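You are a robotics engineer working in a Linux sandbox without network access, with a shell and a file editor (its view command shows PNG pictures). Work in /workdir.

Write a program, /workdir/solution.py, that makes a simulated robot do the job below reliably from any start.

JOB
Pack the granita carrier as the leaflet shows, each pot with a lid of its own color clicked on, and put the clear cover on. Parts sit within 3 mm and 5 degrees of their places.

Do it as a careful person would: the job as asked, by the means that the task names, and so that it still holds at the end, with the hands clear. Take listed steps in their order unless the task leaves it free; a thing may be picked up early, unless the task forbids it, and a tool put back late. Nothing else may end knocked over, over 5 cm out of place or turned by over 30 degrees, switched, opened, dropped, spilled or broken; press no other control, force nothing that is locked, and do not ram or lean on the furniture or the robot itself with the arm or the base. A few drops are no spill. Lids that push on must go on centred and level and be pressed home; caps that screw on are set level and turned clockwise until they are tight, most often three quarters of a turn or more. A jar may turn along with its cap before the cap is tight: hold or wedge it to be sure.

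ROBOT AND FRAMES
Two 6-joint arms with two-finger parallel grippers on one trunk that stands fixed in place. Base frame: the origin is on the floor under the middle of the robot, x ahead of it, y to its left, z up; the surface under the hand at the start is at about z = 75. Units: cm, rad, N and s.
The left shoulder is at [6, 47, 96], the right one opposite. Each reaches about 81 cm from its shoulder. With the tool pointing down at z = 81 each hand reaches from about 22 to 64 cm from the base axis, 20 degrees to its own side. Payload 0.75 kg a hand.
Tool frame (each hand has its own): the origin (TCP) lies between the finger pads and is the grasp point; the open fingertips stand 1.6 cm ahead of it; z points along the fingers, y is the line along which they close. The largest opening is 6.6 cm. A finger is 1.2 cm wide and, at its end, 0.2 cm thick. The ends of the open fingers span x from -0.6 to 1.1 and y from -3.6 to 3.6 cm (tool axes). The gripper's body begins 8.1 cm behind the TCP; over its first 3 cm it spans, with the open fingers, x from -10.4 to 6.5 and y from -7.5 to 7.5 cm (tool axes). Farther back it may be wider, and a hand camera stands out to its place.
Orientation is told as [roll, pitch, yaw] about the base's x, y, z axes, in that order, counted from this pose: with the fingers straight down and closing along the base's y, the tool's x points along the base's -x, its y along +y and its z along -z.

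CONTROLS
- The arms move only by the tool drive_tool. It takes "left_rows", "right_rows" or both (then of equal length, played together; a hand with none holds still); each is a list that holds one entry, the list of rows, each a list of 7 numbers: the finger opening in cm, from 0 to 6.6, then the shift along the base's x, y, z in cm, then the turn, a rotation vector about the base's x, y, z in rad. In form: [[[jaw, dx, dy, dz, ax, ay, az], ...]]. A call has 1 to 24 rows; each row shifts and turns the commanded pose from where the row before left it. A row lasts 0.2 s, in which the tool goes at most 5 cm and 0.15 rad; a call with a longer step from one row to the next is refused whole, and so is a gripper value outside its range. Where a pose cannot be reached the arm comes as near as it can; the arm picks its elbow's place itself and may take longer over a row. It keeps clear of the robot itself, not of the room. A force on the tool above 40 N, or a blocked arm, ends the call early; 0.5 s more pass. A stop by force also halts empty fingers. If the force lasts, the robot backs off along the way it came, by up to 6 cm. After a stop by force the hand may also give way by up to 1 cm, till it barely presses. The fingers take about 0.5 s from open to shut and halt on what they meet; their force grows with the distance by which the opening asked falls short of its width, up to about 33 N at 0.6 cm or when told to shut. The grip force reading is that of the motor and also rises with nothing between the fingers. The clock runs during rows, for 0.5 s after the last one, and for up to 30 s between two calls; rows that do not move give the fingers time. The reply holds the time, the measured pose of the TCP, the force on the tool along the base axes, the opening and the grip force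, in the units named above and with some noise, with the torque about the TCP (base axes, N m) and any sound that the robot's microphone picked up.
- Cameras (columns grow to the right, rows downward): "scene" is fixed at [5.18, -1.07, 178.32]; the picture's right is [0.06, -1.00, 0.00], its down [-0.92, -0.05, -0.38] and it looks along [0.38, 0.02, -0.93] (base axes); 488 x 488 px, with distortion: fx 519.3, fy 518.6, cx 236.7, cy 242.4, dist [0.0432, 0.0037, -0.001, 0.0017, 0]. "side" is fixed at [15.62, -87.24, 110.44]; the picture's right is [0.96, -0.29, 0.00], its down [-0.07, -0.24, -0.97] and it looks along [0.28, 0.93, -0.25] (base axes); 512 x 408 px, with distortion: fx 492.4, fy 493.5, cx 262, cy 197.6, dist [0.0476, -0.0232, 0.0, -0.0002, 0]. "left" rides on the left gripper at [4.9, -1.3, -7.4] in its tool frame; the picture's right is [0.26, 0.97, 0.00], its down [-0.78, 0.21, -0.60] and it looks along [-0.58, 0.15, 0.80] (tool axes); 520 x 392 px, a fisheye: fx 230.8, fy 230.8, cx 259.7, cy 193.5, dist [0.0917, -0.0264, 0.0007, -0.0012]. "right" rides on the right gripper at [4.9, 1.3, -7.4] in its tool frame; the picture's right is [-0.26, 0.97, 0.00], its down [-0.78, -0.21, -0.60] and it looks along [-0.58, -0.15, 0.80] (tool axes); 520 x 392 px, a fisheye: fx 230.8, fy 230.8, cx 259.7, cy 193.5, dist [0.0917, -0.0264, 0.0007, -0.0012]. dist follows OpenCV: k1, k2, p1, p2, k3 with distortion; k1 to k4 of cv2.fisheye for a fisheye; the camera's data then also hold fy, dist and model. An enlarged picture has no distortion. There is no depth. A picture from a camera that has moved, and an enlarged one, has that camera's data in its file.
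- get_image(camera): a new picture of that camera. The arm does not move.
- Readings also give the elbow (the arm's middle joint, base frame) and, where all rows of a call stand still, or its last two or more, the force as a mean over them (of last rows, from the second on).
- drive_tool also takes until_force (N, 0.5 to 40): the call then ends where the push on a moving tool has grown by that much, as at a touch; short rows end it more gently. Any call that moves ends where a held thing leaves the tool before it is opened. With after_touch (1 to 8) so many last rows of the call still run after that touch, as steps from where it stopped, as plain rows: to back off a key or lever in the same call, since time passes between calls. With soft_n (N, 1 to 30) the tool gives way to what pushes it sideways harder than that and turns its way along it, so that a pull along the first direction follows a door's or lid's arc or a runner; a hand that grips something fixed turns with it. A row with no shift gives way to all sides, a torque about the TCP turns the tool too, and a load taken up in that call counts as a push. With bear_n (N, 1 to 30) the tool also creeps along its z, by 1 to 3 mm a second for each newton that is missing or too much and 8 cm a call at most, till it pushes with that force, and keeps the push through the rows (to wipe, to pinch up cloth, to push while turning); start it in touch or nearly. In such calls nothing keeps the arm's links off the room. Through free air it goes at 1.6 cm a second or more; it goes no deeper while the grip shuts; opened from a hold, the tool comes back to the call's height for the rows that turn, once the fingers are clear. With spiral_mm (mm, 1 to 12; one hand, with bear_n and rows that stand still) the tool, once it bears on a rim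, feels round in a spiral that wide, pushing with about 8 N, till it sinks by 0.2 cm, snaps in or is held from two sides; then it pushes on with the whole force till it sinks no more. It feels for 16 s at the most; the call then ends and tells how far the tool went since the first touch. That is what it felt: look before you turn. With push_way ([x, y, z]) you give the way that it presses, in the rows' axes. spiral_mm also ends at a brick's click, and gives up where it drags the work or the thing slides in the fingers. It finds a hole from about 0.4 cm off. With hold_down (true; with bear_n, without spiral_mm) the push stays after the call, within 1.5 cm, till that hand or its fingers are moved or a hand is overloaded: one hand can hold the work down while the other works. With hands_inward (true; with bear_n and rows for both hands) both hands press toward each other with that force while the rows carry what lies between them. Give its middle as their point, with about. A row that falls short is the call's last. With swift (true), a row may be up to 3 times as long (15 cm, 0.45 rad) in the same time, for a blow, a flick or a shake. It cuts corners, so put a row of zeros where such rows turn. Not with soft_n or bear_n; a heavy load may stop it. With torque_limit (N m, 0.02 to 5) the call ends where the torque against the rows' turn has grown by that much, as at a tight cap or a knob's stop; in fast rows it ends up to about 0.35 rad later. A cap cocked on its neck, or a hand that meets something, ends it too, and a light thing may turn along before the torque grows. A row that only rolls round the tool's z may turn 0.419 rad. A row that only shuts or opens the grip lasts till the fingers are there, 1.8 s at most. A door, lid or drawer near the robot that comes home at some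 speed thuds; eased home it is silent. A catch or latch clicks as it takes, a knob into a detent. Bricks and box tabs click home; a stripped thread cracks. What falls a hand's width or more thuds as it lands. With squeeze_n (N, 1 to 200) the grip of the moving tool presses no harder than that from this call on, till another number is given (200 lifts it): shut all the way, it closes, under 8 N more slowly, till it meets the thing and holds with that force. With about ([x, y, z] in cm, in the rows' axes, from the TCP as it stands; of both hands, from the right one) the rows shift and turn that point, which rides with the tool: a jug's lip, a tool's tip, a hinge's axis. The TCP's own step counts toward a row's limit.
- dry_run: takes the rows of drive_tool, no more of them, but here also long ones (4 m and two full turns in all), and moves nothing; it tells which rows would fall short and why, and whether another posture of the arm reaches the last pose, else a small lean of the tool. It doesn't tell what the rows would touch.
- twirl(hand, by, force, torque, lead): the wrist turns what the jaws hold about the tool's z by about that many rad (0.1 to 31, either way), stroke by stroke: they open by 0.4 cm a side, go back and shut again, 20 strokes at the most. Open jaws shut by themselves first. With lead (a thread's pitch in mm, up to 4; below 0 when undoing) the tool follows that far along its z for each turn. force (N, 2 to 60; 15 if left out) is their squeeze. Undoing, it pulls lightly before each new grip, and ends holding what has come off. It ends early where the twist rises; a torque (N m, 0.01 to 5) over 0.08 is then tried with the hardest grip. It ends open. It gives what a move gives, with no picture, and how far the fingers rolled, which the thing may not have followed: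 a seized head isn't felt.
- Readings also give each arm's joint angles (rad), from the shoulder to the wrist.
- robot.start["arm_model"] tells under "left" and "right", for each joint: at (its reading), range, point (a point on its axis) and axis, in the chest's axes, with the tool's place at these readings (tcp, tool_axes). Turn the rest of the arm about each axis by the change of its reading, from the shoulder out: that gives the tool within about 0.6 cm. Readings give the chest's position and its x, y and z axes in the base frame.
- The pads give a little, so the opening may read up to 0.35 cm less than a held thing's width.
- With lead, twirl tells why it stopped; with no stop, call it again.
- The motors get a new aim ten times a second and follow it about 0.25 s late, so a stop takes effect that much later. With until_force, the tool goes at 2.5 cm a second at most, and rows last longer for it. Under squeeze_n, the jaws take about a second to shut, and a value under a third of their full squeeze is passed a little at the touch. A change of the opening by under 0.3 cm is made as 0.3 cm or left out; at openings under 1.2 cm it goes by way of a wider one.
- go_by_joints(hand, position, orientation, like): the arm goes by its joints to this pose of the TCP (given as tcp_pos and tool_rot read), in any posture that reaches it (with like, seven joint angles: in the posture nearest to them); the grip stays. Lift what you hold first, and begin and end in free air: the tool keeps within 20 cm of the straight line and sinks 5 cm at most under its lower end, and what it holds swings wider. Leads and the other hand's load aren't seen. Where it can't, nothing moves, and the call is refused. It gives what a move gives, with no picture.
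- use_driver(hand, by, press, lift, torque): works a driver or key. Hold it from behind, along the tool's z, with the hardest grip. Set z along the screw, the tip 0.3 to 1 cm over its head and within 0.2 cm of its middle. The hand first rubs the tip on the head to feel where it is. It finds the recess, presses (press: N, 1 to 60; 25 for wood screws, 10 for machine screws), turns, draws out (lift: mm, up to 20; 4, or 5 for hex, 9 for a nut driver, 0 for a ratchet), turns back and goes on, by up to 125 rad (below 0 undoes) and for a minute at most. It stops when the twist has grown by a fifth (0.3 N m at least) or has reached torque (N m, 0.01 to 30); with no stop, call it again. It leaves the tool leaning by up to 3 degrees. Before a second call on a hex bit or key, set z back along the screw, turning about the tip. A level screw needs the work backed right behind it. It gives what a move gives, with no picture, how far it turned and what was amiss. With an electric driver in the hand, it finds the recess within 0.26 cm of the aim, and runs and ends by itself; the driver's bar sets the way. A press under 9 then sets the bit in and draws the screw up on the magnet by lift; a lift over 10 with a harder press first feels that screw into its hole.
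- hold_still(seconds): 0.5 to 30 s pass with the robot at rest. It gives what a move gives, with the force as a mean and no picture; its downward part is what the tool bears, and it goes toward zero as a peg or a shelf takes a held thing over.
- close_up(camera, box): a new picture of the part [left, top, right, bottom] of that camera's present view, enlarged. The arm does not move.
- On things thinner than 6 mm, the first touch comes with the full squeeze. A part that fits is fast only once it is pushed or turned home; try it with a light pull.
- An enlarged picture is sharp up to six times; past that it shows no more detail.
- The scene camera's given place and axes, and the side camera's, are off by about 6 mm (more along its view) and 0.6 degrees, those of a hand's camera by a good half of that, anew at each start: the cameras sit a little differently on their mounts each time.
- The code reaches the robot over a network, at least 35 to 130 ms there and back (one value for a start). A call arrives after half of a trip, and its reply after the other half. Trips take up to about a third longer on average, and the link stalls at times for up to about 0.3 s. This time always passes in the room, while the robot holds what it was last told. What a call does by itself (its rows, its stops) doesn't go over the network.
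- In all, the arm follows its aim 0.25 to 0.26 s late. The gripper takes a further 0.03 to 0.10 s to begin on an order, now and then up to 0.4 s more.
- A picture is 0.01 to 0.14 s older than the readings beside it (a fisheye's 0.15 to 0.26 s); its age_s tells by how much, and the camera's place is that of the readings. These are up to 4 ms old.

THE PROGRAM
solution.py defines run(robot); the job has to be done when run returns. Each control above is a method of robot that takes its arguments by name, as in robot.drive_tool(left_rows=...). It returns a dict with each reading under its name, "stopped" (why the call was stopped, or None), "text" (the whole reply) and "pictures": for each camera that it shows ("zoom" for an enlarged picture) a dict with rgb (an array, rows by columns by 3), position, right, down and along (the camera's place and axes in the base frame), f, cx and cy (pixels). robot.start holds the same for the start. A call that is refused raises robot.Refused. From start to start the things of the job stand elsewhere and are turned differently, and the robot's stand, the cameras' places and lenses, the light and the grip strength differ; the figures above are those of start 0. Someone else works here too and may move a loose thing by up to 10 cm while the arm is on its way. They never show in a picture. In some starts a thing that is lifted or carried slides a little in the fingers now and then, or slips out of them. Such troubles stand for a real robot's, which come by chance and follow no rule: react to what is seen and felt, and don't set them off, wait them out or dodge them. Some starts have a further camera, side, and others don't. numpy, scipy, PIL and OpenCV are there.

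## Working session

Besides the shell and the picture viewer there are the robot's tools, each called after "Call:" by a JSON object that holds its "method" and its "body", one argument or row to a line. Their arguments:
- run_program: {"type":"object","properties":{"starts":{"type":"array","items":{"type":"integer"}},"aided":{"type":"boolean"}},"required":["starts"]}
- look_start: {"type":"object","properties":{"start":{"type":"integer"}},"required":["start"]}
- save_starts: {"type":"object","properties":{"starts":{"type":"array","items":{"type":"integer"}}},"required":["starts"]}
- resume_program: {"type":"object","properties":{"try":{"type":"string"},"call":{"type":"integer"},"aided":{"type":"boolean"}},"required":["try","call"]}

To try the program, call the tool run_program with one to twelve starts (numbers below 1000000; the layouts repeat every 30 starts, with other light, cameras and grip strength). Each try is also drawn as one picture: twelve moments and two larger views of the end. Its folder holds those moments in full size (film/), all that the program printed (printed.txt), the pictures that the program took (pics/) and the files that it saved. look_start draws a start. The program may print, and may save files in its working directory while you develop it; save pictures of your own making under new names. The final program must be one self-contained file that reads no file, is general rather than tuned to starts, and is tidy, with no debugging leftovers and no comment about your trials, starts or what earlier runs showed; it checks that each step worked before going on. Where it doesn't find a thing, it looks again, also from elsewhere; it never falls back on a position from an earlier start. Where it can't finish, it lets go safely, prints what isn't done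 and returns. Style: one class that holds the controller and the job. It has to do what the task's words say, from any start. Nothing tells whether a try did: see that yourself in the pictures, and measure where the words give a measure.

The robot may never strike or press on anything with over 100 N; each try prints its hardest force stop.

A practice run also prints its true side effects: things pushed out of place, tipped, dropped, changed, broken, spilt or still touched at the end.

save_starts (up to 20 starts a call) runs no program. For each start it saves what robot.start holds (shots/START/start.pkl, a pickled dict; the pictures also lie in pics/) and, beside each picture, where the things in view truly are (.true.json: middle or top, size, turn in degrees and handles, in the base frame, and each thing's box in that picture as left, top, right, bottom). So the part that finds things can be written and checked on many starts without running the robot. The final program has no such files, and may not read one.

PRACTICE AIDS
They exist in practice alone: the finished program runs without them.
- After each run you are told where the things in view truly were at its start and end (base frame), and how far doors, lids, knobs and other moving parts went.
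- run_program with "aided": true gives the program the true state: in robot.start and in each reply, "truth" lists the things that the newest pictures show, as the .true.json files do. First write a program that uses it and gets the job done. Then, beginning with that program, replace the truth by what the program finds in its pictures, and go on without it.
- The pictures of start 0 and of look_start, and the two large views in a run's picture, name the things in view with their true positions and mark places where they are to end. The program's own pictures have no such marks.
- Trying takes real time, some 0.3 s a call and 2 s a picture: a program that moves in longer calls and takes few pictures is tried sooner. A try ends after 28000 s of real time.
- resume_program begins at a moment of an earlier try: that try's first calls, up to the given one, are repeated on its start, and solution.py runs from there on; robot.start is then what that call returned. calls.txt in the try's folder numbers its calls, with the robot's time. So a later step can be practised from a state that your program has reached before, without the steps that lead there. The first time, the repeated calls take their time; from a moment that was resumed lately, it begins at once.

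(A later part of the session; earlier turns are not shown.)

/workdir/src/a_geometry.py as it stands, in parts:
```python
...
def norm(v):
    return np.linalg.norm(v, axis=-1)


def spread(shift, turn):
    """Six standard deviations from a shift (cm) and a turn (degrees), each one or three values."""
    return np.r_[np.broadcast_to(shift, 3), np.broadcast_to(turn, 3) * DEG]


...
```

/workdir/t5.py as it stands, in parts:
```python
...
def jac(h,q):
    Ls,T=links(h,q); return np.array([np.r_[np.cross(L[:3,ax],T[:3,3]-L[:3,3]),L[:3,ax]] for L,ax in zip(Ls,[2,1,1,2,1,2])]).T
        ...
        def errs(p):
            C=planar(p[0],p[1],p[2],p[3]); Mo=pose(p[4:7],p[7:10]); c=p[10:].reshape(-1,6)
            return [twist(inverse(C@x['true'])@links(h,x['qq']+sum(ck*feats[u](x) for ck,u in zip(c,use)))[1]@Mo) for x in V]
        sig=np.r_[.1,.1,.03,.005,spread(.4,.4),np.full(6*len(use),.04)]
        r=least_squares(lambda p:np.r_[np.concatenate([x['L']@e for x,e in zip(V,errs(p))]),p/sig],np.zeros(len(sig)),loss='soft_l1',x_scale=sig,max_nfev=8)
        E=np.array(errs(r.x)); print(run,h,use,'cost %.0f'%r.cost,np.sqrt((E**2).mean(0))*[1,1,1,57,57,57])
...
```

```bash
cd /workdir; python3 - <<'E'
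s=open('t5.py').read()
a=s.index("        r=least_squares"); 
s=s[:a]+'''        p=np.zeros(len(sig)); w=np.ones(len(V))
        for it in range(8):
            E=np.array(errs(p)); H=np.diag(1/sig**2); g=-p/sig**2; c=p[10:].reshape(-1,6)
            for x,e,wi in zip(V,E,w):
                Rt=x['true'][:3,:3].T; B=np.kron(np.eye(2),Rt); t=x['true'][:3,3]
                Jq=B@jac(h,x['qq']); Jc=-B@np.c_[np.eye(6)[:,:3],[-t[1],t[0],0,0,0,1]]
                J=x['L']@np.concatenate([Jc,np.eye(6)]+[Jq*feats[u](x) for u in use],1)
                H+=wi*J.T@J; g-=wi*J.T@(x['L']@e)
            p+=np.linalg.solve(H,g); chi=np.array([norm(x['L']@e) for x,e in zip(V,errs(p))]); w=1/(1+(chi/3)**2)
        E=np.array(errs(p)); print(run,h,use,'chi %.2f'%np.median(chi),(chi>6).sum(),np.median(abs(E),0)*1.48*[1,1,1,57,57,57])
        if len(use)==7 or use==['off','tau','sgn']: print(p[:10]); print(p[10:].reshape(-1,6)/DEG)
'''
s=s.replace("sig=np.r_[.1,.1,.03,.005,spread(.4,.4),np.full(6*len(use),.04)]","sig=np.r_[.2,.2,.03,.003,spread(.4,.4),np.full(6*len(use),.03)]")
open('t5.py','w').write(s)
E
python3 t5.py
```

```text
005_start8 right ['off'] chi 2.01 4 [0.064 0.058 0.049 0.164 0.197 0.131]
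005_start8 right ['off', 'tau'] chi 2.05 4 [0.063 0.062 0.045 0.158 0.206 0.11 ]
005_start8 right ['off', 'tau', 'sgn'] chi 2.02 4 [0.063 0.06  0.044 0.154 0.202 0.091]
[ 0.263 -0.166  0.017  0.002 -0.151 -0.089 -0.016  0.    -0.006 -0.002]
[[ 0.903  0.229 -0.2   -2.472 -0.348  2.44 ]
 [ 0.    -0.007  0.009  0.414  0.054  0.009]
 [ 0.     0.229 -0.2   -0.019 -0.338  0.218]]
005_start8 right ['off', 'tau', 'dir'] chi 1.94 4 [0.054 0.056 0.046 0.15  0.194 0.11 ]
005_start8 right ['off', 'tau', 'lag'] chi 1.88 4 [0.06  0.061 0.052 0.165 0.19  0.111]
005_start8 right ['off', 'tau', 'q'] chi 1.72 4 [0.063 0.052 0.05  0.166 0.188 0.113]
005_start8 right ['off', 'tau', 'sgn', 'dir', 'lag', 'q'] chi 1.69 4 [0.063 0.049 0.05  0.156 0.174 0.114]
005_start8 left ['off'] chi 2.57 1 [0.051 0.075 0.078 0.211 0.25  0.109]
005_start8 left ['off', 'tau'] chi 2.60 1 [0.052 0.074 0.071 0.211 0.248 0.092]
005_start8 left ['off', 'tau', 'sgn'] chi 2.53 1 [0.052 0.075 0.072 0.217 0.241 0.092]
[ 0.148  0.061  0.003 -0.001  0.134 -0.503 -0.121 -0.009 -0.004  0.005]
[[-0.118 -0.054  0.416  0.201 -1.251  1.704]
 [ 0.    -0.005 -0.036 -0.199  0.053 -0.008]
 [ 0.    -0.054  0.416  0.013 -0.134 -0.35 ]]
005_start8 left ['off', 'tau', 'dir'] chi 2.60 1 [0.057 0.073 0.078 0.218 0.223 0.091]
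005_start8 left ['off', 'tau', 'lag'] chi 2.42 1 [0.057 0.071 0.085 0.223 0.222 0.1  ]
005_start8 left ['off', 'tau', 'q'] chi 2.46 1 [0.055 0.071 0.076 0.209 0.248 0.098]
005_start8 left ['off', 'tau', 'sgn', 'dir', 'lag', 'q'] chi 2.21 1 [0.061 0.065 0.076 0.226 0.219 0.098]
005_start1 right ['off'] chi 1.67 1 [0.036 0.053 0.043 0.157 0.142 0.084]
005_start1 right ['off', 'tau'] chi 1.52 1 [0.039 0.057 0.045 0.146 0.158 0.068]
005_start1 right ['off', 'tau', 'sgn'] chi 1.51 1 [0.039 0.057 0.045 0.148 0.159 0.066]
[-0.023  0.336  0.011  0.    -0.313  0.062  0.236 -0.003  0.    -0.001]
[[ 0.99   0.257 -0.186 -1.89  -0.118  1.68 ]
 [ 0.    -0.011 -0.03   0.326  0.193  0.001]
 [ 0.     0.257 -0.186 -0.007  0.055  0.019]]
005_start1 right ['off', 'tau', 'dir'] chi 1.47 1 [0.042 0.059 0.043 0.156 0.153 0.068]
005_start1 right ['off', 'tau', 'lag'] chi 1.51 1 [0.04  0.057 0.044 0.147 0.158 0.063]
005_start1 right ['off', 'tau', 'q'] chi 1.37 1 [0.037 0.058 0.043 0.138 0.144 0.076]
005_start1 right ['off', 'tau', 'sgn', 'dir', 'lag', 'q'] chi 1.43 1 [0.039 0.058 0.043 0.142 0.15  0.071]
005_start1 left ['off'] chi 1.85 8 [0.061 0.061 0.067 0.225 0.192 0.117]
005_start1 left ['off', 'tau'] chi 1.82 8 [0.059 0.057 0.071 0.223 0.192 0.11 ]
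005_start1 left ['off', 'tau', 'sgn'] chi 1.76 8 [0.058 0.06  0.071 0.222 0.194 0.101]
[ 0.852 -0.029  0.001 -0.009  0.554  0.17  -0.59   0.001  0.003  0.002]
[[ 0.312  0.072 -0.288 -1.884 -0.874  0.027]
 [ 0.     0.003  0.036  0.032  0.039 -0.003]
 [ 0.     0.072 -0.288 -0.029 -1.023  0.035]]
005_start1 left ['off', 'tau', 'dir'] chi 1.68 8 [0.053 0.058 0.065 0.213 0.203 0.109]
005_start1 left ['off', 'tau', 'lag'] chi 1.68 8 [0.057 0.059 0.063 0.215 0.2   0.114]
005_start1 left ['off', 'tau', 'q'] chi 1.77 8 [0.058 0.056 0.069 0.21  0.203 0.113]
005_start1 left ['off', 'tau', 'sgn', 'dir', 'lag', 'q'] chi 1.66 8 [0.053 0.058 0.062 0.205 0.19  0.11 ]
```

```bash
cd /workdir && ls -la && ls src runs && wc -l src/* *.py && cat src/a_geometry.py src/b_shapes.py
```

```text
total 380
drwxr-xr-x  8 agent agent   4096 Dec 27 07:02 .
drwxr-xr-x 22 root  root    4096 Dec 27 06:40 ..
drwxr-xr-x  2 agent agent   4096 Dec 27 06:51 __pycache__
-rw-r--r--  1 agent agent   3603 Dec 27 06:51 dev.py
-rw-r--r--  1 agent agent   1133 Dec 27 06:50 kin0.py
-rw-r--r--  1 agent agent   3061 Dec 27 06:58 lib.py
-rw-r--r--  1 agent agent   1661 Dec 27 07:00 models0.py
-rw-r--r--  1 agent agent    723 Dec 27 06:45 mont.py
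drwxr-xr-x  2 agent agent   4096 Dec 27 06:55 pics
-rw-r--r--  1 agent agent 303796 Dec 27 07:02 poses.pkl
drwxr-xr-x  6 agent agent   4096 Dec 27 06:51 runs
drwxr-xr-x 32 agent agent   4096 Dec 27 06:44 shots
-rw-r--r--  1 agent agent   1167 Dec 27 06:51 solution.py
drwxr-xr-x  2 agent agent   4096 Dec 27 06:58 src
drwxr-xr-x  3 agent agent   4096 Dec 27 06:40 start0
-rw-r--r--  1 agent agent   1680 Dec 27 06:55 t1.py
-rw-r--r--  1 agent agent   1018 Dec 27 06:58 t2.py
-rw-r--r--  1 agent agent   1704 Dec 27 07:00 t3.py
-rw-r--r--  1 agent agent   1354 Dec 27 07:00 t4.py
-rw-r--r--  1 agent agent   2766 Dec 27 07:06 t5.py
-rw-r--r--  1 agent agent    239 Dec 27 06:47 truths.py
runs:
003_start0
004_start0
005_start1
005_start8

src:
a_geometry.py
b_shapes.py
d_vision.py
   94 src/a_geometry.py
   70 src/b_shapes.py
  170 src/d_vision.py
   64 dev.py
   23 kin0.py
   51 lib.py
   26 models0.py
   15 mont.py
   29 solution.py
   29 t1.py
   21 t2.py
   31 t3.py
   19 t4.py
   43 t5.py
    7 truths.py
  692 total
import itertools
from types import SimpleNamespace as Record

import cv2
import numpy as np
from scipy.ndimage import map_coordinates, gaussian_filter1d
from scipy.spatial import ConvexHull
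from scipy.spatial.transform import Rotation

# ----------------------------------------------------------------------------
# Rigid motions (cm, rad); a pose is a 4 x 4 matrix
# ----------------------------------------------------------------------------

DEG = np.pi / 180


def pose(shift=(0, 0, 0), turn=(0, 0, 0)):
    T = np.eye(4)
    T[:3, :3] = cv2.Rodrigues(np.array(turn, float))[0]
    T[:3, 3] = shift
    return T


def planar(x, y, z, yaw=0.0):
    return pose((x, y, z), (0, 0, yaw))


def inverse(T):
    out = np.eye(4)
    out[:3, :3] = T[:3, :3].T
    out[:3, 3] = -T[:3, :3].T @ T[:3, 3]
    return out


def apply(T, points):
    return np.asarray(points, float) @ T[:3, :3].T + T[:3, 3]


def turn_of(T):
    return Rotation.from_matrix(T[:3, :3]).as_rotvec()


def twist(T):
    return np.r_[T[:3, 3], turn_of(T)]


def gap(A, B):
    """Shift and turn, in the outer frame, that lead from pose A to pose B."""
    return np.r_[B[:3, 3] - A[:3, 3], turn_of(B @ inverse(A))]


def nudged(T, step):
    """Pose T after a shift and a turn about its own origin, given in the outer frame."""
    out = pose(turn=step[3:]) @ T
    out[:3, 3] = T[:3, 3] + step[:3]
    return out


def raised(T, height):
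    return pose((0, 0, height)) @ T


def yaw_of(T):
    return np.arctan2(T[1, 0], T[0, 0])


def tilt_of(T):
    return np.arccos(np.clip(T[2, 2], -1, 1))


def wrapped(angle, period=2 * np.pi):
    return (angle + period / 2) % period - period / 2


def norm(v):
    return np.linalg.norm(v, axis=-1)


def spread(shift, turn):
    """Six standard deviations from a shift (cm) and a turn (degrees), each one or three values."""
    return np.r_[np.broadcast_to(shift, 3), np.broadcast_to(turn, 3) * DEG]


def frame(T, parent=None, **more):
    return Record(T=T, parent=parent, **more)


def chain(node):
    return [] if node is None else [node] + chain(node.parent)


def world(node):
    return node.T if node.parent is None else world(node.parent) @ node.T


# ----------------------------------------------------------------------------
# Shapes: every thing is a list of coloured convex solids
# ----------------------------------------------------------------------------

PAINT = dict(table=(185, 185, 185), white=(225, 225, 222), blue=(48, 76, 125), teal=(55, 165, 170),
             wood=(180, 135, 80), grey=(150, 155, 165), red=(185, 50, 55), green=(90, 160, 60),
             yellow=(215, 170, 40), black=(50, 50, 52))
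PAINTS = list(PAINT)
LOG_PAINT = np.log(np.array(list(PAINT.values())) + 12.0)


def solid(paint, corners, pitch=0.35):
    """A convex solid with its face planes and with points spaced along its edges."""
    hull = ConvexHull(np.array(corners, float))
    points, tangents, faces = [], [], []
    for face, (triangle, others) in enumerate(zip(hull.simplices, hull.neighbors)):
        for k, other in enumerate(others):
            normals = hull.equations[[face, other], :3]
            if other > face and normals[0] @ normals[1] < 0.99995:
                a, b = hull.points[np.delete(triangle, k)]
                count = max(1, round(norm(b - a) / pitch))
                points += list(a + np.outer((np.arange(count) + 0.5) / count, b - a))
                tangents += [(b - a) / norm(b - a)] * count
                faces += [normals] * count
    vertices = hull.points[hull.vertices]
    middle = (vertices.min(0) + vertices.max(0)) / 2
    distinct = np.unique(hull.equations.round(4) + 0.0, axis=0, return_index=True)[1]
    return Record(paint=PAINTS.index(paint), planes=hull.equations[distinct], vertices=vertices,
                  middle=middle, radius=norm(vertices - middle).max(), points=np.array(points),
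                  tangents=np.array(tangents), faces=np.array(faces))


def block(paint, xs, ys, zs, bevel=(0, 0, 0)):
    """A box whose upper edges across x and y and whose upright edges may be bevelled."""
    (x0, x1), (y0, y1), (z0, z1), (bx, by, bz) = sorted(xs), sorted(ys), zs, bevel
    corners = []
    for z, dx, dy in ((z0, 0, 0), (z1 - max(bx, by), 0, 0), (z1, bx, by)):
        for (x, sx), (y, sy) in itertools.product(((x0 + dx, 1), (x1 - dx, -1)), ((y0 + dy, 1), (y1 - dy, -1))):
            corners += [(x + sx * bz * a, y + sy * bz * b, z) for a, b in ((0, 1), (0.3, 0.3), (1, 0))]
    return solid(paint, np.unique(np.round(corners, 4), axis=0))


def turned(paint, *rings):
    """A round solid from (radius, height) rings."""
    angles = np.arange(32) * np.pi / 16
    return solid(paint, [(1.003 * r * np.cos(a), 1.003 * r * np.sin(a), z) for r, z in rings for a in angles], 0.45)


def cast(things, origin, rays):
    """Depth, paint and owner of what each ray from the origin meets first."""
    depth = np.full(len(rays), np.inf)
    paint = np.zeros(len(rays), int)
    owner = np.full(len(rays), -1)
    for index, thing in enumerate(things):
        back = inverse(world(thing))
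        start, ways = apply(back, origin), rays @ back[:3, :3].T
        for part in thing.shape:
            offset = part.middle - start
            near = np.flatnonzero(offset @ offset - np.maximum(ways @ offset, 0) ** 2 < part.radius ** 2)
            if not len(near):
                continue
            rate = part.planes[:, :3] @ ways[near].T
            rate[rate == 0] = 1e-12
            cross = -(part.planes[:, :3] @ start + part.planes[:, 3])[:, None] / rate
            enter = np.where(rate < 0, cross, -np.inf).max(0)
            hit = (enter > 0) & (enter < np.where(rate > 0, cross, np.inf).min(0)) & (enter < depth[near])
            depth[near[hit]], paint[near[hit]], owner[near[hit]] = enter[hit], part.paint, index
    return depth, paint, owner
```

```bash
cd /workdir && cat src/d_vision.py lib.py models0.py dev.py truths.py mont.py
```

```text
# ----------------------------------------------------------------------------
# Cameras, and fitting the outlines of shapes to their pictures
# ----------------------------------------------------------------------------

def camera_pose(picture):
    T = np.eye(4)
    T[:3, :3] = Rotation.from_matrix(np.c_[picture["right"], picture["down"], picture["along"]]).as_matrix()
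    T[:3, 3] = picture["position"]
    return T


def make_view(picture, camera):
    rgb = picture["rgb"].astype(np.float32)
    return Record(camera=camera, rgb=rgb, size=np.array(rgb.shape[1::-1]), dist=picture.get("dist"),
                  focal=np.array([picture["f"], picture.get("fy", picture["f"])]),
                  centre=np.array([picture["cx"], picture["cy"]]), fisheye=picture.get("model") == "fisheye")


def fisheye_radius(k, angle):
    return angle * np.polyval([k[3], k[2], k[1], k[0], 1], angle ** 2)


def distorted(k, xy):
    x, y = xy[..., 0], xy[..., 1]
    r2 = np.minimum(x * x + y * y, 1.0)
    gain = np.polyval([k[4], k[1], k[0], 1], r2)
    return np.stack([x * gain + 2 * k[2] * x * y + k[3] * (r2 + 2 * x * x),
                     y * gain + 2 * k[3] * x * y + k[2] * (r2 + 2 * y * y)], -1)


def project(view, points):
    """Pixels of points that are given in the camera's frame."""
    if view.fisheye:
        r = np.maximum(norm(points[..., :2]), 1e-9)
        angle = np.minimum(np.arctan2(r, points[..., 2]), 1.6)
        xy = points[..., :2] * (fisheye_radius(view.dist, angle) / r)[..., None]
    else:
        xy = points[..., :2] / np.maximum(points[..., 2:], 1e-3)
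        if view.dist is not None:
            xy = distorted(view.dist, xy)
    return xy * view.focal + view.centre


def pixels(view, points):
    return project(view, apply(inverse(world(view.camera)), points))


def sight(view, uv):
    """Unit rays, in the base frame, through pixels."""
    xy = (uv - view.centre) / view.focal
    if view.fisheye:
        r, table = np.maximum(norm(xy), 1e-9), np.linspace(0, 1.6, 400)
        angle = np.interp(r, fisheye_radius(view.dist, table), table)
        rays = np.c_[xy * (np.sin(angle) / r)[:, None], np.cos(angle)]
    else:
        ideal = xy
        for _ in range(0 if view.dist is None else 4):
            ideal = ideal + xy - distorted(view.dist, ideal)
        rays = np.c_[ideal, np.ones(len(xy))]
    return rays / norm(rays)[:, None] @ world(view.camera)[:3, :3].T


def in_picture(view, uv, margin=3):
    inside = ((uv > margin) & (uv < view.size - 1 - margin)).all(-1)
    return inside & (norm((uv - view.centre) / view.focal) < 1.12) if view.fisheye else inside


def outline(view, thing, things):
    """The visible outline points of a thing, with the change of colour that is expected across each."""
    T, eye = world(thing), world(view.camera)[:3, 3]
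    local_eye = apply(inverse(T), eye)
    rows = []
    for part in thing.shape:
        facing = np.einsum("nki,ni->nk", part.faces, local_eye - part.points) > 0
        rim = facing[:, 0] != facing[:, 1]
        rows.append(np.c_[part.points[rim], part.tangents[rim], part.faces[rim].sum(1), np.full(rim.sum(), part.paint)])
    rows = np.vstack(rows)
    rows = rows[in_picture(view, pixels(view, apply(T, rows[:, :3])))]
    uv, along, out = (pixels(view, apply(T, rows[:, :3] + step)) for step in (0, 0.01 * rows[:, 3:6], 0.01 * rows[:, 6:9]))
    normal = (along - uv)[:, ::-1] * [1, -1]
    normal *= (np.sign(((out - uv) * normal).sum(1)) / np.maximum(norm(normal), 1e-9))[:, None]
    reach = norm(apply(T, rows[:, :3]) - eye)
    probes = np.vstack([uv + offset * normal for offset in (-2.0, -0.3, 0.3, 2.5)])
    depth, paint, owner = (a.reshape(4, -1) for a in cast(things, eye, sight(view, probes)))
    own = [t is thing for t in things].index(True)
    keep = ((owner[1] == own) & (paint[0] == rows[:, 9]) & (paint[1] == rows[:, 9]) & (paint[2] == paint[3])
            & (depth[1] > reach - 0.6) & (depth[2] > reach - 0.15))
    change = LOG_PAINT[paint[2]] - LOG_PAINT[paint[1]]
    change -= 0.6 * change.mean(1, keepdims=True)
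    keep &= norm(change) > 0.2
    return rows[keep, :3], uv[keep], normal[keep], change[keep]


def trace(view, thing, things, reach, most=500):
    """For outline points of a thing: the best three edges that the picture has across each."""
    found = outline(view, thing, things)
    chosen = np.linspace(0, len(found[0]) - 1, min(most, len(found[0]))).astype(int)
    points, uv, normal, change = (a[chosen] for a in found)
    if not len(points):
        return None
    steps = np.arange(-reach - 3, reach + 3.01, 0.5)
    grid = uv[:, None] + steps[:, None] * normal[:, None]
    side = (normal[:, ::-1] * [1, -1])[:, None]
    colours = sum(cv2.remap(view.rgb, (grid + k * side).astype(np.float32), None, cv2.INTER_LINEAR,
                            borderMode=cv2.BORDER_REPLICATE) for k in (-1, 0, 1)) / 3
    slope = 2 * gaussian_filter1d(colours, 1.6, axis=1, order=1)
    log_slope = slope / (gaussian_filter1d(colours, 4.0, axis=1) + 12)
    log_slope -= 0.6 * log_slope.mean(2, keepdims=True)
    size = norm(change)[:, None]
    response = np.einsum("nkc,nc->nk", log_slope, change) / size
    likeness = np.clip(response / (norm(log_slope) + 1e-6), 0, 1)
    quality = np.clip(response / size / 0.14, 0, 1) * likeness ** 3
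    strength = norm(gaussian_filter1d(colours ** 2, 1.6, axis=1, order=1)) * (response > 0) * likeness
    left, mid, right = strength[:, :-2], strength[:, 1:-1], strength[:, 2:]
    peak = (mid > left) & (mid >= right) & in_picture(view, grid[:, 1:-1], 1) & (abs(steps[1:-1]) <= reach + 1)
    score = np.where(peak & (quality[:, 1:-1] > 0.2), quality[:, 1:-1], 0)
    offset = steps[1:-1] + 0.25 * (left - right) / np.minimum(left - 2 * mid + right, -1e-6)
    best = np.argsort(-score * (1 - 0.3 * abs(steps[1:-1]) / reach), axis=1)[:, :3]
    score, offset = np.take_along_axis(score, best, 1), np.take_along_axis(offset, best, 1)
    return Record(view=view, thing=thing, points=points, normal=normal, score=score,
                  across=(uv * normal).sum(1)[:, None] + np.where(score > 0, offset, 0))


def misfit(edges, free):
    """Distances (px) from outline points to their edges, and the derivatives by the free frames."""
    view, T = edges.view, world(edges.thing)
    eye = world(view.camera)
    points = apply(T, edges.points)
    local = apply(inverse(eye), points)
    level = (project(view, local + 0.002 * np.r_[np.zeros((1, 3)), np.eye(3)][:, None]) * edges.normal).sum(2)
    gradient = (level[1:] - level[0]).T / 0.002 @ eye[:3, :3].T
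    J = np.zeros((len(points), 6 * len(free)))
    for k, (node, _) in enumerate(free):
        sign = any(node is n for n in chain(edges.thing)) - any(node is n for n in chain(view.camera))
        if sign:
            N = world(node)
            moment = np.cross(points - N[:3, 3], gradient)
            J[:, 6 * k:6 * k + 6] = sign * np.c_[gradient @ N[:3, :3], moment @ N[:3, :3]]
    return edges.across - level[0][:, None], J


def fit(views, targets, things, free, reaches=(12, 5, 3)):
    """Moves the free frames, each within its spread, till the targets' outlines lie on the pictures' edges.

    Returns the information matrix of the frames and, per target, how much of its outline was found.
    """
    origins = [node.T.copy() for node, _ in free]
    prior = np.diag(np.concatenate([1 / np.maximum(sigma, 1e-5) ** 2 for _, sigma in free]))
    for reach in reaches:
        traces = [edges for view in views for thing in targets if (edges := trace(view, thing, things, reach))]
        for width in np.geomspace(0.6 * reach, max(0.2 * reach, 0.7), 5):
            H = prior.copy()
            g = prior @ np.concatenate([twist(inverse(node.T) @ T) for (node, _), T in zip(free, origins)])
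            for edges in traces:
                error, J = misfit(edges, free)
                belief = edges.score * np.exp(-0.5 * (error / width) ** 2)
                belief /= belief.sum(1, keepdims=True) + 0.15
                weight = 1 / (1.0 + 0.5 * width ** 2)
                H += weight * J.T @ (J * belief.sum(1)[:, None])
                g += weight * J.T @ (belief * error).sum(1)
            step = np.linalg.solve(H, g).reshape(-1, 6)
            for (node, _), move in zip(free, step):
                node.T = node.T @ pose(move[:3], move[3:])
    tally = np.zeros((len(targets), 2))
    for edges in traces:
        close = (abs(misfit(edges, free)[0]) < 1.2) & (edges.score > 0)
        tally[[t is edges.thing for t in targets].index(True)] += close.any(1).sum(), len(close)
    return Record(information=H, found=tally[:, 0], share=tally[:, 0] / np.maximum(tally[:, 1], 1), traces=traces)

import glob,sys
for _f in sorted(glob.glob('/workdir/src/[a-f]_*.py')): exec(compile(open(_f).read(),_f,'exec'))
np.set_printoptions(precision=3,suppress=True,linewidth=170)
def draw(view,res=None,targets=None,things=None,s=2):
    im=cv2.resize(np.clip(view.rgb,0,255).astype(np.uint8)[:,:,::-1],None,fx=s,fy=s,interpolation=cv2.INTER_CUBIC)
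    def dot(u,c): cv2.circle(im,tuple(np.round(((u+.5)*s-.5)*4).astype(int)),4,c,-1,cv2.LINE_AA,2)
    if res is not None:
        for e in res.traces:
            if e.view is not view: continue
            uv=pixels(view,apply(world(e.thing),e.points)); ok=((abs(misfit(e,[])[0])<1.2)&(e.score>0)).any(1)
            for u,o in zip(uv,ok): dot(u,(0,255,0) if o else (255,0,255))
    for t in targets or []:
        for u in outline(view,t,things)[1]: dot(u,(0,255,255))
    return im
def sheet(ims,cols=2,out='/workdir/pics/m.png'):
    h=max(i.shape[0] for i in ims);w=max(i.shape[1] for i in ims);rows=(len(ims)+cols-1)//cols
    W=np.zeros((rows*h,cols*w,3),np.uint8)
    for k,i in enumerate(ims): W[k//cols*h:k//cols*h+i.shape[0],k%cols*w:k%cols*w+i.shape[1]]=i
    cv2.imwrite(out,W)
R0=np.diag([-1.,1,-1])
def toolT(r,h):
    T=np.eye(4);T[:3,:3]=Rotation.from_euler('xyz',r[h+'_tool_rot']).as_matrix()@R0;T[:3,3]=r[h+'_tcp_pos'];return T
from scipy.spatial import cKDTree
def shape_derivs(make,P,keys,eps=0.004):
    base=make(**P); pts=np.vstack([s.points for s in base]); D=[]
    for k in keys:
        new=make(**{**P,k:P[k]+eps}); d=[]
        for a,b in zip(base,new):
            dist,idx=cKDTree(b.points).query(a.points,k=min(6,len(b.points)))
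            v=b.points[idx]-a.points[:,None]; t=b.tangents[idx]
            v=v-(v*t).sum(2,keepdims=True)*t
            cost=norm(v)+5*(1-abs((t*a.tangents[:,None]).sum(2)))
            v=v[np.arange(len(v)),cost.argmin(1)]; v[norm(v)>4*eps]=0; d.append(v/eps)
        D.append(np.vstack(d))
    return base,cKDTree(pts),np.stack(D,-1)
def shape_normal(res,free,things_of,tree,D,width=1.2):
    n=D.shape[-1]+1; m=6*len(free); H=np.zeros((m+n,m+n)); g=np.zeros(m+n); errs=[]
    H[:m,:m]=np.diag(np.concatenate([1/np.maximum(s,1e-5)**2 for _,s in free]))
    for e in res.traces:
        err,J=misfit(e,free); Js=np.zeros((len(J),n))
        if any(e.thing is t for t in things_of):
            Jb=misfit(e,[(e.thing,None)])[1][:,:3]
            mir=getattr(e.thing,'mirror',np.ones(3))
            Js[:,:-1]=np.einsum('ni,nik->nk',Jb*mir,D[tree.query(e.points*mir)[1]])
        uv=pixels(e.view,apply(world(e.thing),e.points)); lum=e.view.rgb.mean(2)
        Js[:,-1]=np.tanh((map_coordinates(lum,(uv-2*e.normal).T[::-1],order=1)-map_coordinates(lum,(uv+2*e.normal).T[::-1],order=1))/60)
        b=e.score*np.exp(-.5*(err/width)**2); b/=b.sum(1,keepdims=True)+.15
        A=np.c_[J,Js]; H+=A.T@(A*b.sum(1)[:,None]); g+=A.T@(b*err).sum(1); errs+=list((b*err).sum(1)[b.sum(1)>.5]/b.sum(1)[b.sum(1)>.5])
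    return H,g,m,errs
def schur(H,g,m):
    K=np.linalg.solve(H[:m,:m],np.c_[H[:m,m:],g[:m]]); return H[m:,m:]-H[m:,:m]@K[:,:-1],g[m:]-H[m:,:m]@K[:,-1]
from lib import *
CP=dict(ax=12.2,ay=7.9,top=4.2,bx=12.7,by=8.4,b0=2.7,b1=3.2,ix=11.2,iy=6.9,floor=1.0,w0=4.7,w1=5.1,wt=4.0,s0=8.8,s1=9.2,st=4.0,blk=6.15,rt=3.8,slot=0.26,rib=0.6,rl=0.5,wb=0.05,bb=0.22)
def carrier_shape(**kw):
    c=Record(**{**CP,**kw}); S=[block('blue',(-c.ix,c.ix),(-c.iy,c.iy),(0,c.floor))]
    def ring(x,y,z0,z1):
        r=0.6
        for s in(-1,1):
            S.append(solid('blue',[(s*a,t*b,z) for t in(-1,1) for z in(z0,z1) for a,b in((c.ix,y),(x-r,y),(x-.3*r,y-.3*r),(x,y-r))]))
            S.append(block('blue',(-c.ix,c.ix),(s*c.iy,s*y),(z0,z1)))
    ring(c.ax,c.ay,0,c.top); ring(c.bx,c.by,c.b0,c.b1)
    S.append(block('white',(-c.ix,c.ix),(c.w0,c.w1),(c.floor,c.wt),(0,c.wb,0)))
    for s in(-1,1):
        S.append(block('white',(s*c.s0,s*c.s1),(-c.iy,c.w0),(c.floor,c.st),(c.wb,0,0)))
        S.append(solid('white',[(s*x,y,z) for y in(c.w1,c.iy) for x,z in((c.ix,c.floor),(c.ix,c.wt),(c.blk,c.floor),(c.blk,c.wt-c.bb),(c.blk+c.bb,c.wt))]))
        for t in(-1,1):
            S.append(block('white',(s*c.s0,s*(c.s0-c.rl)),(-1.1+t*c.slot,-1.1+t*c.rib),(c.floor,c.rt),(0,0.1,0)))
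            for y0,y1 in((c.w0,c.w0-c.rl),(-c.iy,-c.iy+c.rl)):
                S.append(block('white',(3*s+t*c.slot,3*s+t*c.rib),(y0,y1),(c.floor,c.rt),(0.1,0,0)))
    return S
FP=dict(xc=0.25,tw=0.6,tz=1.6,tt=0.2,bw=2.2,bt=2.2,bz=-4.2,pad=0.0)
def finger_shape(s,**kw):
    c=Record(**{**FP,**kw})
    tip=solid('black',[(c.xc+a*w,s*y,z) for a in(-1,1) for w,y,z in((c.tw,c.pad,c.tz),(c.tw,c.tt,c.tz),(c.bw,0,c.bz),(c.bw,c.bt,c.bz))],0.15)
    return [tip]
def finger_root(s):
    return [block('black',(-2.8,3.3),(-0.3*s,2.9*s),(-7.0,-3.0))]
import numpy as np, cv2, pickle, os, time
from scipy.spatial.transform import Rotation as Rot
R0=np.diag([-1.,1,-1])
def rpy(r): return Rot.from_euler('xyz',r).as_matrix()@R0
def rv(v): return Rot.from_rotvec(v).as_matrix()
def lean(az,th,spin=0):
    return rv([0,0,az])@rv([0,-th,0])@rv([0,0,spin])@R0
def proj(p,X):
    d=np.atleast_2d(X)-p['position']; c=np.stack([d@p['right'],d@p['down'],d@p['along']],1)
    if p.get('model')=='fisheye':
        r=np.hypot(c[:,0],c[:,1]); t=np.arctan2(r,c[:,2]); k=p['dist']
        td=t*(1+k[0]*t**2+k[1]*t**4+k[2]*t**6+k[3]*t**8); xy=c[:,:2]*(td/np.maximum(r,1e-9))[:,None]
    else:
        xy=c[:,:2]/c[:,2:]
        if 'dist' in p:
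            k=p['dist']; x,y=xy.T; r2=x*x+y*y; g=1+k[0]*r2+k[1]*r2**2+k[4]*r2**3
            xy=np.stack([x*g+2*k[2]*x*y+k[3]*(r2+2*x*x),y*g+k[2]*(r2+2*y*y)+2*k[3]*x*y],1)
    return xy*[p['f'],p.get('fy',p['f'])]+[p['cx'],p['cy']]
class Dev:
    def __init__(s,robot):
        s.r=robot; s.last=robot.start; s.log=[]
        s.cmd={h:(np.array(s.last[h+'_tcp_pos']),rpy(s.last[h+'_tool_rot'])) for h in('left','right')}
        s.jaw={'left':6.6,'right':6.6}; s.cams=dict(robot.start['pictures'])
    def rec(s,r,tag):
        s.last=r
        s.log.append(dict(r,tag=tag,cmd=dict(s.cmd),wall=time.time())); return r
    def go(s,h,p,R,jaw=None,step=4,rstep=0.14,hold=0,**kw):
        p0,Rc=s.cmd[h]; p=np.array(p,float)
        if jaw is not None: s.jaw[h]=jaw
        w=Rot.from_matrix(R@Rc.T).as_rotvec(); d=p-p0
        n=max(1,int(np.ceil(max(np.linalg.norm(d)/step,np.linalg.norm(w)/rstep))))
        rows=[[s.jaw[h],*(d/n),*(w/n)]]*n+[[s.jaw[h],0,0,0,0,0,0]]*hold
        s.cmd[h]=(p,R)
        for i in range(0,len(rows),24):
            r=s.r.drive_tool(**{h+'_rows':[[list(map(float,x)) for x in rows[i:i+24]]]},**kw)
        s.rec(r,'go')
        e=np.array(r[h+'_tcp_pos'])-p; er=Rot.from_matrix(rpy(r[h+'_tool_rot'])@R.T).as_rotvec()
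        print('%.1f'%r['time'],h,'cmd',np.round(p,2),'err',np.round(e,2),np.round(np.degrees(er),2),'F',r[h+'_contact_force'],'w',r[h+'_gripper_width'],r['stopped'])
        return r
    def pic(s,c,tag=''):
        r=s.r.get_image(camera=c); s.cams[c]=r['pictures'][c]; return s.rec(r,c+tag)
    def zoom(s,c,box,tag=''):
        return s.rec(s.r.close_up(camera=c,box=[int(round(x)) for x in box]),'zoom'+c+tag)
    def zat(s,c,X,half,tag=''):
        u=proj(s.cams[c],np.array(X,float))[0]; H,W=s.cams[c]['rgb'].shape[:2]
        u=np.clip(u,half,[W-half,H-half])
        return s.zoom(c,[u[0]-half,u[1]-half,u[0]+half,u[1]+half],tag)
    def save(s): pickle.dump(dict(log=s.log,start=s.r.start),open('log.pkl','wb'))
def Rz(a): c,s=np.cos(a),np.sin(a); return np.array([[c,-s,0],[s,c,0],[0,0,1]])
def Ry(a): c,s=np.cos(a),np.sin(a); return np.array([[c,0,s],[0,1,0],[-s,0,c]])
SH={'left':np.array([6,47,96.]),'right':np.array([6,-47,96.])}
SG={'left':np.array([-1,1,1,-1,1,-1]),'right':np.ones(6)}
def fk(h,q):
    R=Rz(q[0])@Ry(q[1]); p=SH[h]+R@[5.955,0,30]; R=R@Ry(q[2]); p=p+R@[0,0,30]
    R=R@Rz(q[3])@Ry(q[4])@Rz(q[5]); return p+19.98*R[:,2],R
def ik(h,p,R):
    w=np.array(p)-19.98*R[:,2]-SH[h]; q1=np.arctan2(w[1],w[0]); r=np.hypot(w[0],w[1]); d=np.linalg.norm(w)
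    a=np.hypot(5.955,30); o=np.arctan2(5.955,30)
    c=(d*d-a*a-900)/(60*a)
    if abs(c)>1: return None
    e=np.arccos(c); q2=np.arctan2(r,w[2])-np.arctan2(30*np.sin(e),a+30*np.cos(e))-o; q3=e+o
    M=(Rz(q1)@Ry(q2+q3)).T@R
    return np.array([q1,q2,q3,np.arctan2(M[1,2],M[0,2]),np.arccos(M[2,2]),np.arctan2(M[2,1],-M[2,0])])
def qread(r,h): return np.delete(np.array(r[h+'_joint angles']),2)*SG[h]
import json,glob,numpy as np
def truth(i):
    T={}
    for f in glob.glob(f'/workdir/shots/{i}/pics/*.true.json'):
        for t in json.load(open(f))['things']:
            T[(t['name'],tuple(t['centre']))]=t
    return list(T.values())
import sys
from PIL import Image, ImageDraw
def mont(files,out='pics/m.png',cols=None,scale=1.0,label=True):
    ims=[Image.open(f).convert('RGB') for f in files]
    ims=[i.resize((int(i.width*scale),int(i.height*scale)),Image.LANCZOS) if scale!=1 else i for i in ims]
    w=max(i.width for i in ims);h=max(i.height for i in ims)
    cols=cols or min(len(ims),3)
    rows=(len(ims)+cols-1)//cols
    W=Image.new('RGB',(w*cols,h*rows))
    for k,i in enumerate(ims):
        if label: ImageDraw.Draw(i).text((3,3),files[k].split('/')[-1],fill=(255,0,255))
        W.paste(i,((k%cols)*w,(k//cols)*h))
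    W.save('/workdir/'+out)
if __name__=='__main__':
    mont(sys.argv[3:],cols=int(sys.argv[1]),scale=float(sys.argv[2]))
```

```bash
cd /workdir && cat t5.py t4.py solution.py && ls shots/0 shots/0/pics runs/003_start0/pics runs/004_start0/pics | head -120 && python3 mont.py 2 1.3 start0/pics/000_scene.png start0/pics/000_side.png start0/pics/000_left.png start0/pics/000_right.png
```

```text
import pickle
from lib import *
import dev
from scipy.optimize import least_squares
D=pickle.load(open('poses.pkl','rb'))
def links(h,q):
    T=pose(dev.SH[h]); out=[]
    for off,ax,a in zip([(0,0,0),(0,0,0),(5.955,0,30),(0,0,30),(0,0,0),(0,0,0)],[2,1,1,2,1,2],q):
        T=T@pose(off,np.eye(3)[ax]*a); out.append(T)
    return out,T@pose((0,0,19.98))
M=[(1,.80,(2.1,0,22.6)),(2,.79,(0,0,10.6)),(3,.32,(0,0,-4.9)),(4,.41,(-1,0,4.7)),(5,.7,(-1.0,0,10.))]
def tau(h,q):
    Ls,_=links(h,q); t=np.zeros(6)
    for j,ax in enumerate([2,1,1,2,1,2]):
        for l,m,c in M:
            if l>=j: t[j]+=Ls[j][:3,ax]@np.cross((apply(Ls[l],c)-Ls[j][:3,3])/100,[0,0,-9.81*m])
    return t
def jac(h,q):
    Ls,T=links(h,q); return np.array([np.r_[np.cross(L[:3,ax],T[:3,3]-L[:3,3]),L[:3,ax]] for L,ax in zip(Ls,[2,1,1,2,1,2])]).T
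if __name__=='__main__':
  for (run,h),V in D.items():
    for x in V:
        Tc=x['camread']@inverse(np.mean([y['mount'] for y in V],0)); 
        x['qq']=dev.ik(h,x['read'][:3,3],x['read'][:3,:3]); x['tau']=tau(h,x['qq']); x['dir']=np.sign(x['q']-x['qprev'])
        x['L']=np.linalg.cholesky(np.linalg.inv(np.linalg.inv(x['H'])+np.diag(spread(.03,.1)**2))).T
        x['lag']=x['qc']-x['qq']
    feats={'off':lambda x:np.ones(6),'tau':lambda x:x['tau'],'sgn':lambda x:np.tanh(x['tau']/.03),'dir':lambda x:x['dir'],'lag':lambda x:x['lag']*50,'q':lambda x:x['qq'],'sin':lambda x:np.sin(x['qq']),'cos':lambda x:np.cos(x['qq'])}
    for use in(['off'],['off','tau'],['off','tau','sgn'],['off','tau','dir'],['off','tau','lag'],['off','tau','q'],['off','tau','sgn','dir','lag','q']):
        def errs(p):
            C=planar(p[0],p[1],p[2],p[3]); Mo=pose(p[4:7],p[7:10]); c=p[10:].reshape(-1,6)
            return [twist(inverse(C@x['true'])@links(h,x['qq']+sum(ck*feats[u](x) for ck,u in zip(c,use)))[1]@Mo) for x in V]
        sig=np.r_[.2,.2,.03,.003,spread(.4,.4),np.full(6*len(use),.03)]
        p=np.zeros(len(sig)); w=np.ones(len(V))
        for it in range(8):
            E=np.array(errs(p)); H=np.diag(1/sig**2); g=-p/sig**2; c=p[10:].reshape(-1,6)
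            for x,e,wi in zip(V,E,w):
                Rt=x['true'][:3,:3].T; B=np.kron(np.eye(2),Rt); t=x['true'][:3,3]
                Jq=B@jac(h,x['qq']); Jc=-B@np.c_[np.eye(6)[:,:3],[-t[1],t[0],0,0,0,1]]
                J=x['L']@np.concatenate([Jc,np.eye(6)]+[Jq*feats[u](x) for u in use],1)
                H+=wi*J.T@J; g-=wi*J.T@(x['L']@e)
            p+=np.linalg.solve(H,g); chi=np.array([norm(x['L']@e) for x,e in zip(V,errs(p))]); w=1/(1+(chi/3)**2)
        E=np.array(errs(p)); print(run,h,use,'chi %.2f'%np.median(chi),(chi>6).sum(),np.median(abs(E),0)*1.48*[1,1,1,57,57,57])
        if len(use)==7 or use==['off','tau','sgn']: print(p[:10]); print(p[10:].reshape(-1,6)/DEG)
import pickle,time,sys
from models0 import *
import dev
out={}
for run,cp in(('005_start8',(52.2,2.2,75,-93.1*DEG)),('005_start1',(49.5,-2.2,75,-90*DEG))):
    L=pickle.load(open(f'runs/{run}/log.pkl','rb'))['log']
    car=frame(planar(*cp),shape=carrier_shape()); prev={}
    for k,r in enumerate(L):
        if r['tag']=='go': prev=last if k else r; last=r
        if r['tag'] in('right','left'):
            h=r['tag'];p=list(r['pictures'].values())[0]
            tool=frame(toolT(last,h)); cam=frame(inverse(tool.T)@camera_pose(p),tool)
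            F=[frame(pose((0,s*3.3,0)),tool,shape=finger_shape(s,tz=1.9,tw=.9,tt=.6)+finger_root(s)) for s in(-1,1)]
            v=make_view(p,cam)
            res=fit([v],[car],[car]+F,[(tool,spread(1.0,4))],(30,20,12,5,3))
            res=fit([v],[car],[car]+F,[(tool,spread(3.0,10))],(3,))
            out.setdefault((run,h),[]).append(dict(q=dev.qread(last,h),qprev=dev.qread(prev,h),qc=dev.ik(h,*last['cmd'][h]),qcprev=dev.ik(h,*prev['cmd'][h]),read=toolT(last,h),true=tool.T,mount=cam.T,H=res.information,share=res.share[0],found=res.found[0],F=last[h+'_contact_force'],M=last[h+'_ft_torque'],camread=camera_pose(p)))
pickle.dump(out,open('poses.pkl','wb'))
for k,v in out.items(): print(k,np.round([x['share'] for x in v],2)); print(np.array([twist(inverse(v[0]['mount'])@x['mount']) for x in v]).std(0))
import sys,os,time
sys.path.insert(0,'/workdir')
from dev import *
def run(robot):
    D=Dev(robot); rng=np.random.default_rng(1)
    park={'left':[27,39,108],'right':[26,-41,109]}
    for h in park: D.go(h,park[h],R0)
    for h in ('right','left'):
        n=0
        while n<36:
            b=[t for t in D.last['truth'] if t['name']=='carrier base']
            if b: c=np.array(b[0]['centre'])
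            p=c+[rng.uniform(-16,2),rng.uniform(-14,14),rng.uniform(9,19)]
            az=np.arctan2(*(p-SH[h])[1::-1])+rng.uniform(-1.0,1.0)
            R=lean(az,rng.uniform(0,0.65),rng.uniform(-0.3,0.3))
            q=ik(h,p,R)
            if q is None or q[2]<0.5 or abs(q[5])>2.5: continue
            cam=p+R@[4.9,0,-7.4]; d=c-cam
            if (R@[-0.58,0,0.8])@d/np.linalg.norm(d)<0.8: continue
            D.go(h,p,R,hold=2); D.pic(h)
            if n%3==0: D.zoom(h,[110,0,410,230])
            if n%4==1:
                for k in range(2):
                    dq=rng.normal(0,0.06,6)*[.5,.3,.5,1,1,1]
                    D.go(h,*fk(h,q+dq)); D.go(h,p,R,hold=2); D.pic(h)
            n+=1
        D.go(h,park[h],R0)
        D.zat('scene',c,70)
    D.save()
runs/003_start0/pics:
000_left.json
000_left.png
000_right.json
000_right.png
000_scene.json
000_scene.png
000_side.json
000_side.png
002_scene.json
002_scene.png
003_zoom.json
003_zoom.png
004_zoom.json
004_zoom.png
005_zoom.json
005_zoom.png
006_zoom.json
006_zoom.png
007_zoom.json
007_zoom.png
008_zoom.json
008_zoom.png
009_zoom.json
009_zoom.png
010_zoom.json
010_zoom.png
011_zoom.json
011_zoom.png
012_zoom.json
012_zoom.png
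013_zoom.json
013_zoom.png

runs/004_start0/pics:
000_left.json
000_left.png
000_right.json
000_right.png
000_scene.json
000_scene.png
000_side.json
000_side.png
003_zoom.json
003_zoom.png
004_zoom.json
004_zoom.png
005_zoom.json
005_zoom.png
006_zoom.json
006_zoom.png
007_zoom.json
007_zoom.png
010_zoom.json
010_zoom.png
011_zoom.json
011_zoom.png
013_zoom.json
013_zoom.png
014_zoom.json
014_zoom.png
016_zoom.json
016_zoom.png
018_right.json
018_right.png
048_right.json
048_right.png
049_zoom.json
049_zoom.png
051_right.json
051_right.png
052_zoom.json
052_zoom.png
053_zoom.json
053_zoom.png
054_scene.json
054_scene.png

shots/0:
pics
start.pkl

shots/0/pics:
000_left.json
000_left.png
000_left.true.json
000_right.json
000_right.png
000_right.true.json
000_scene.json
000_scene.png
000_scene.true.json
000_side.json
000_side.png
000_side.true.json
```

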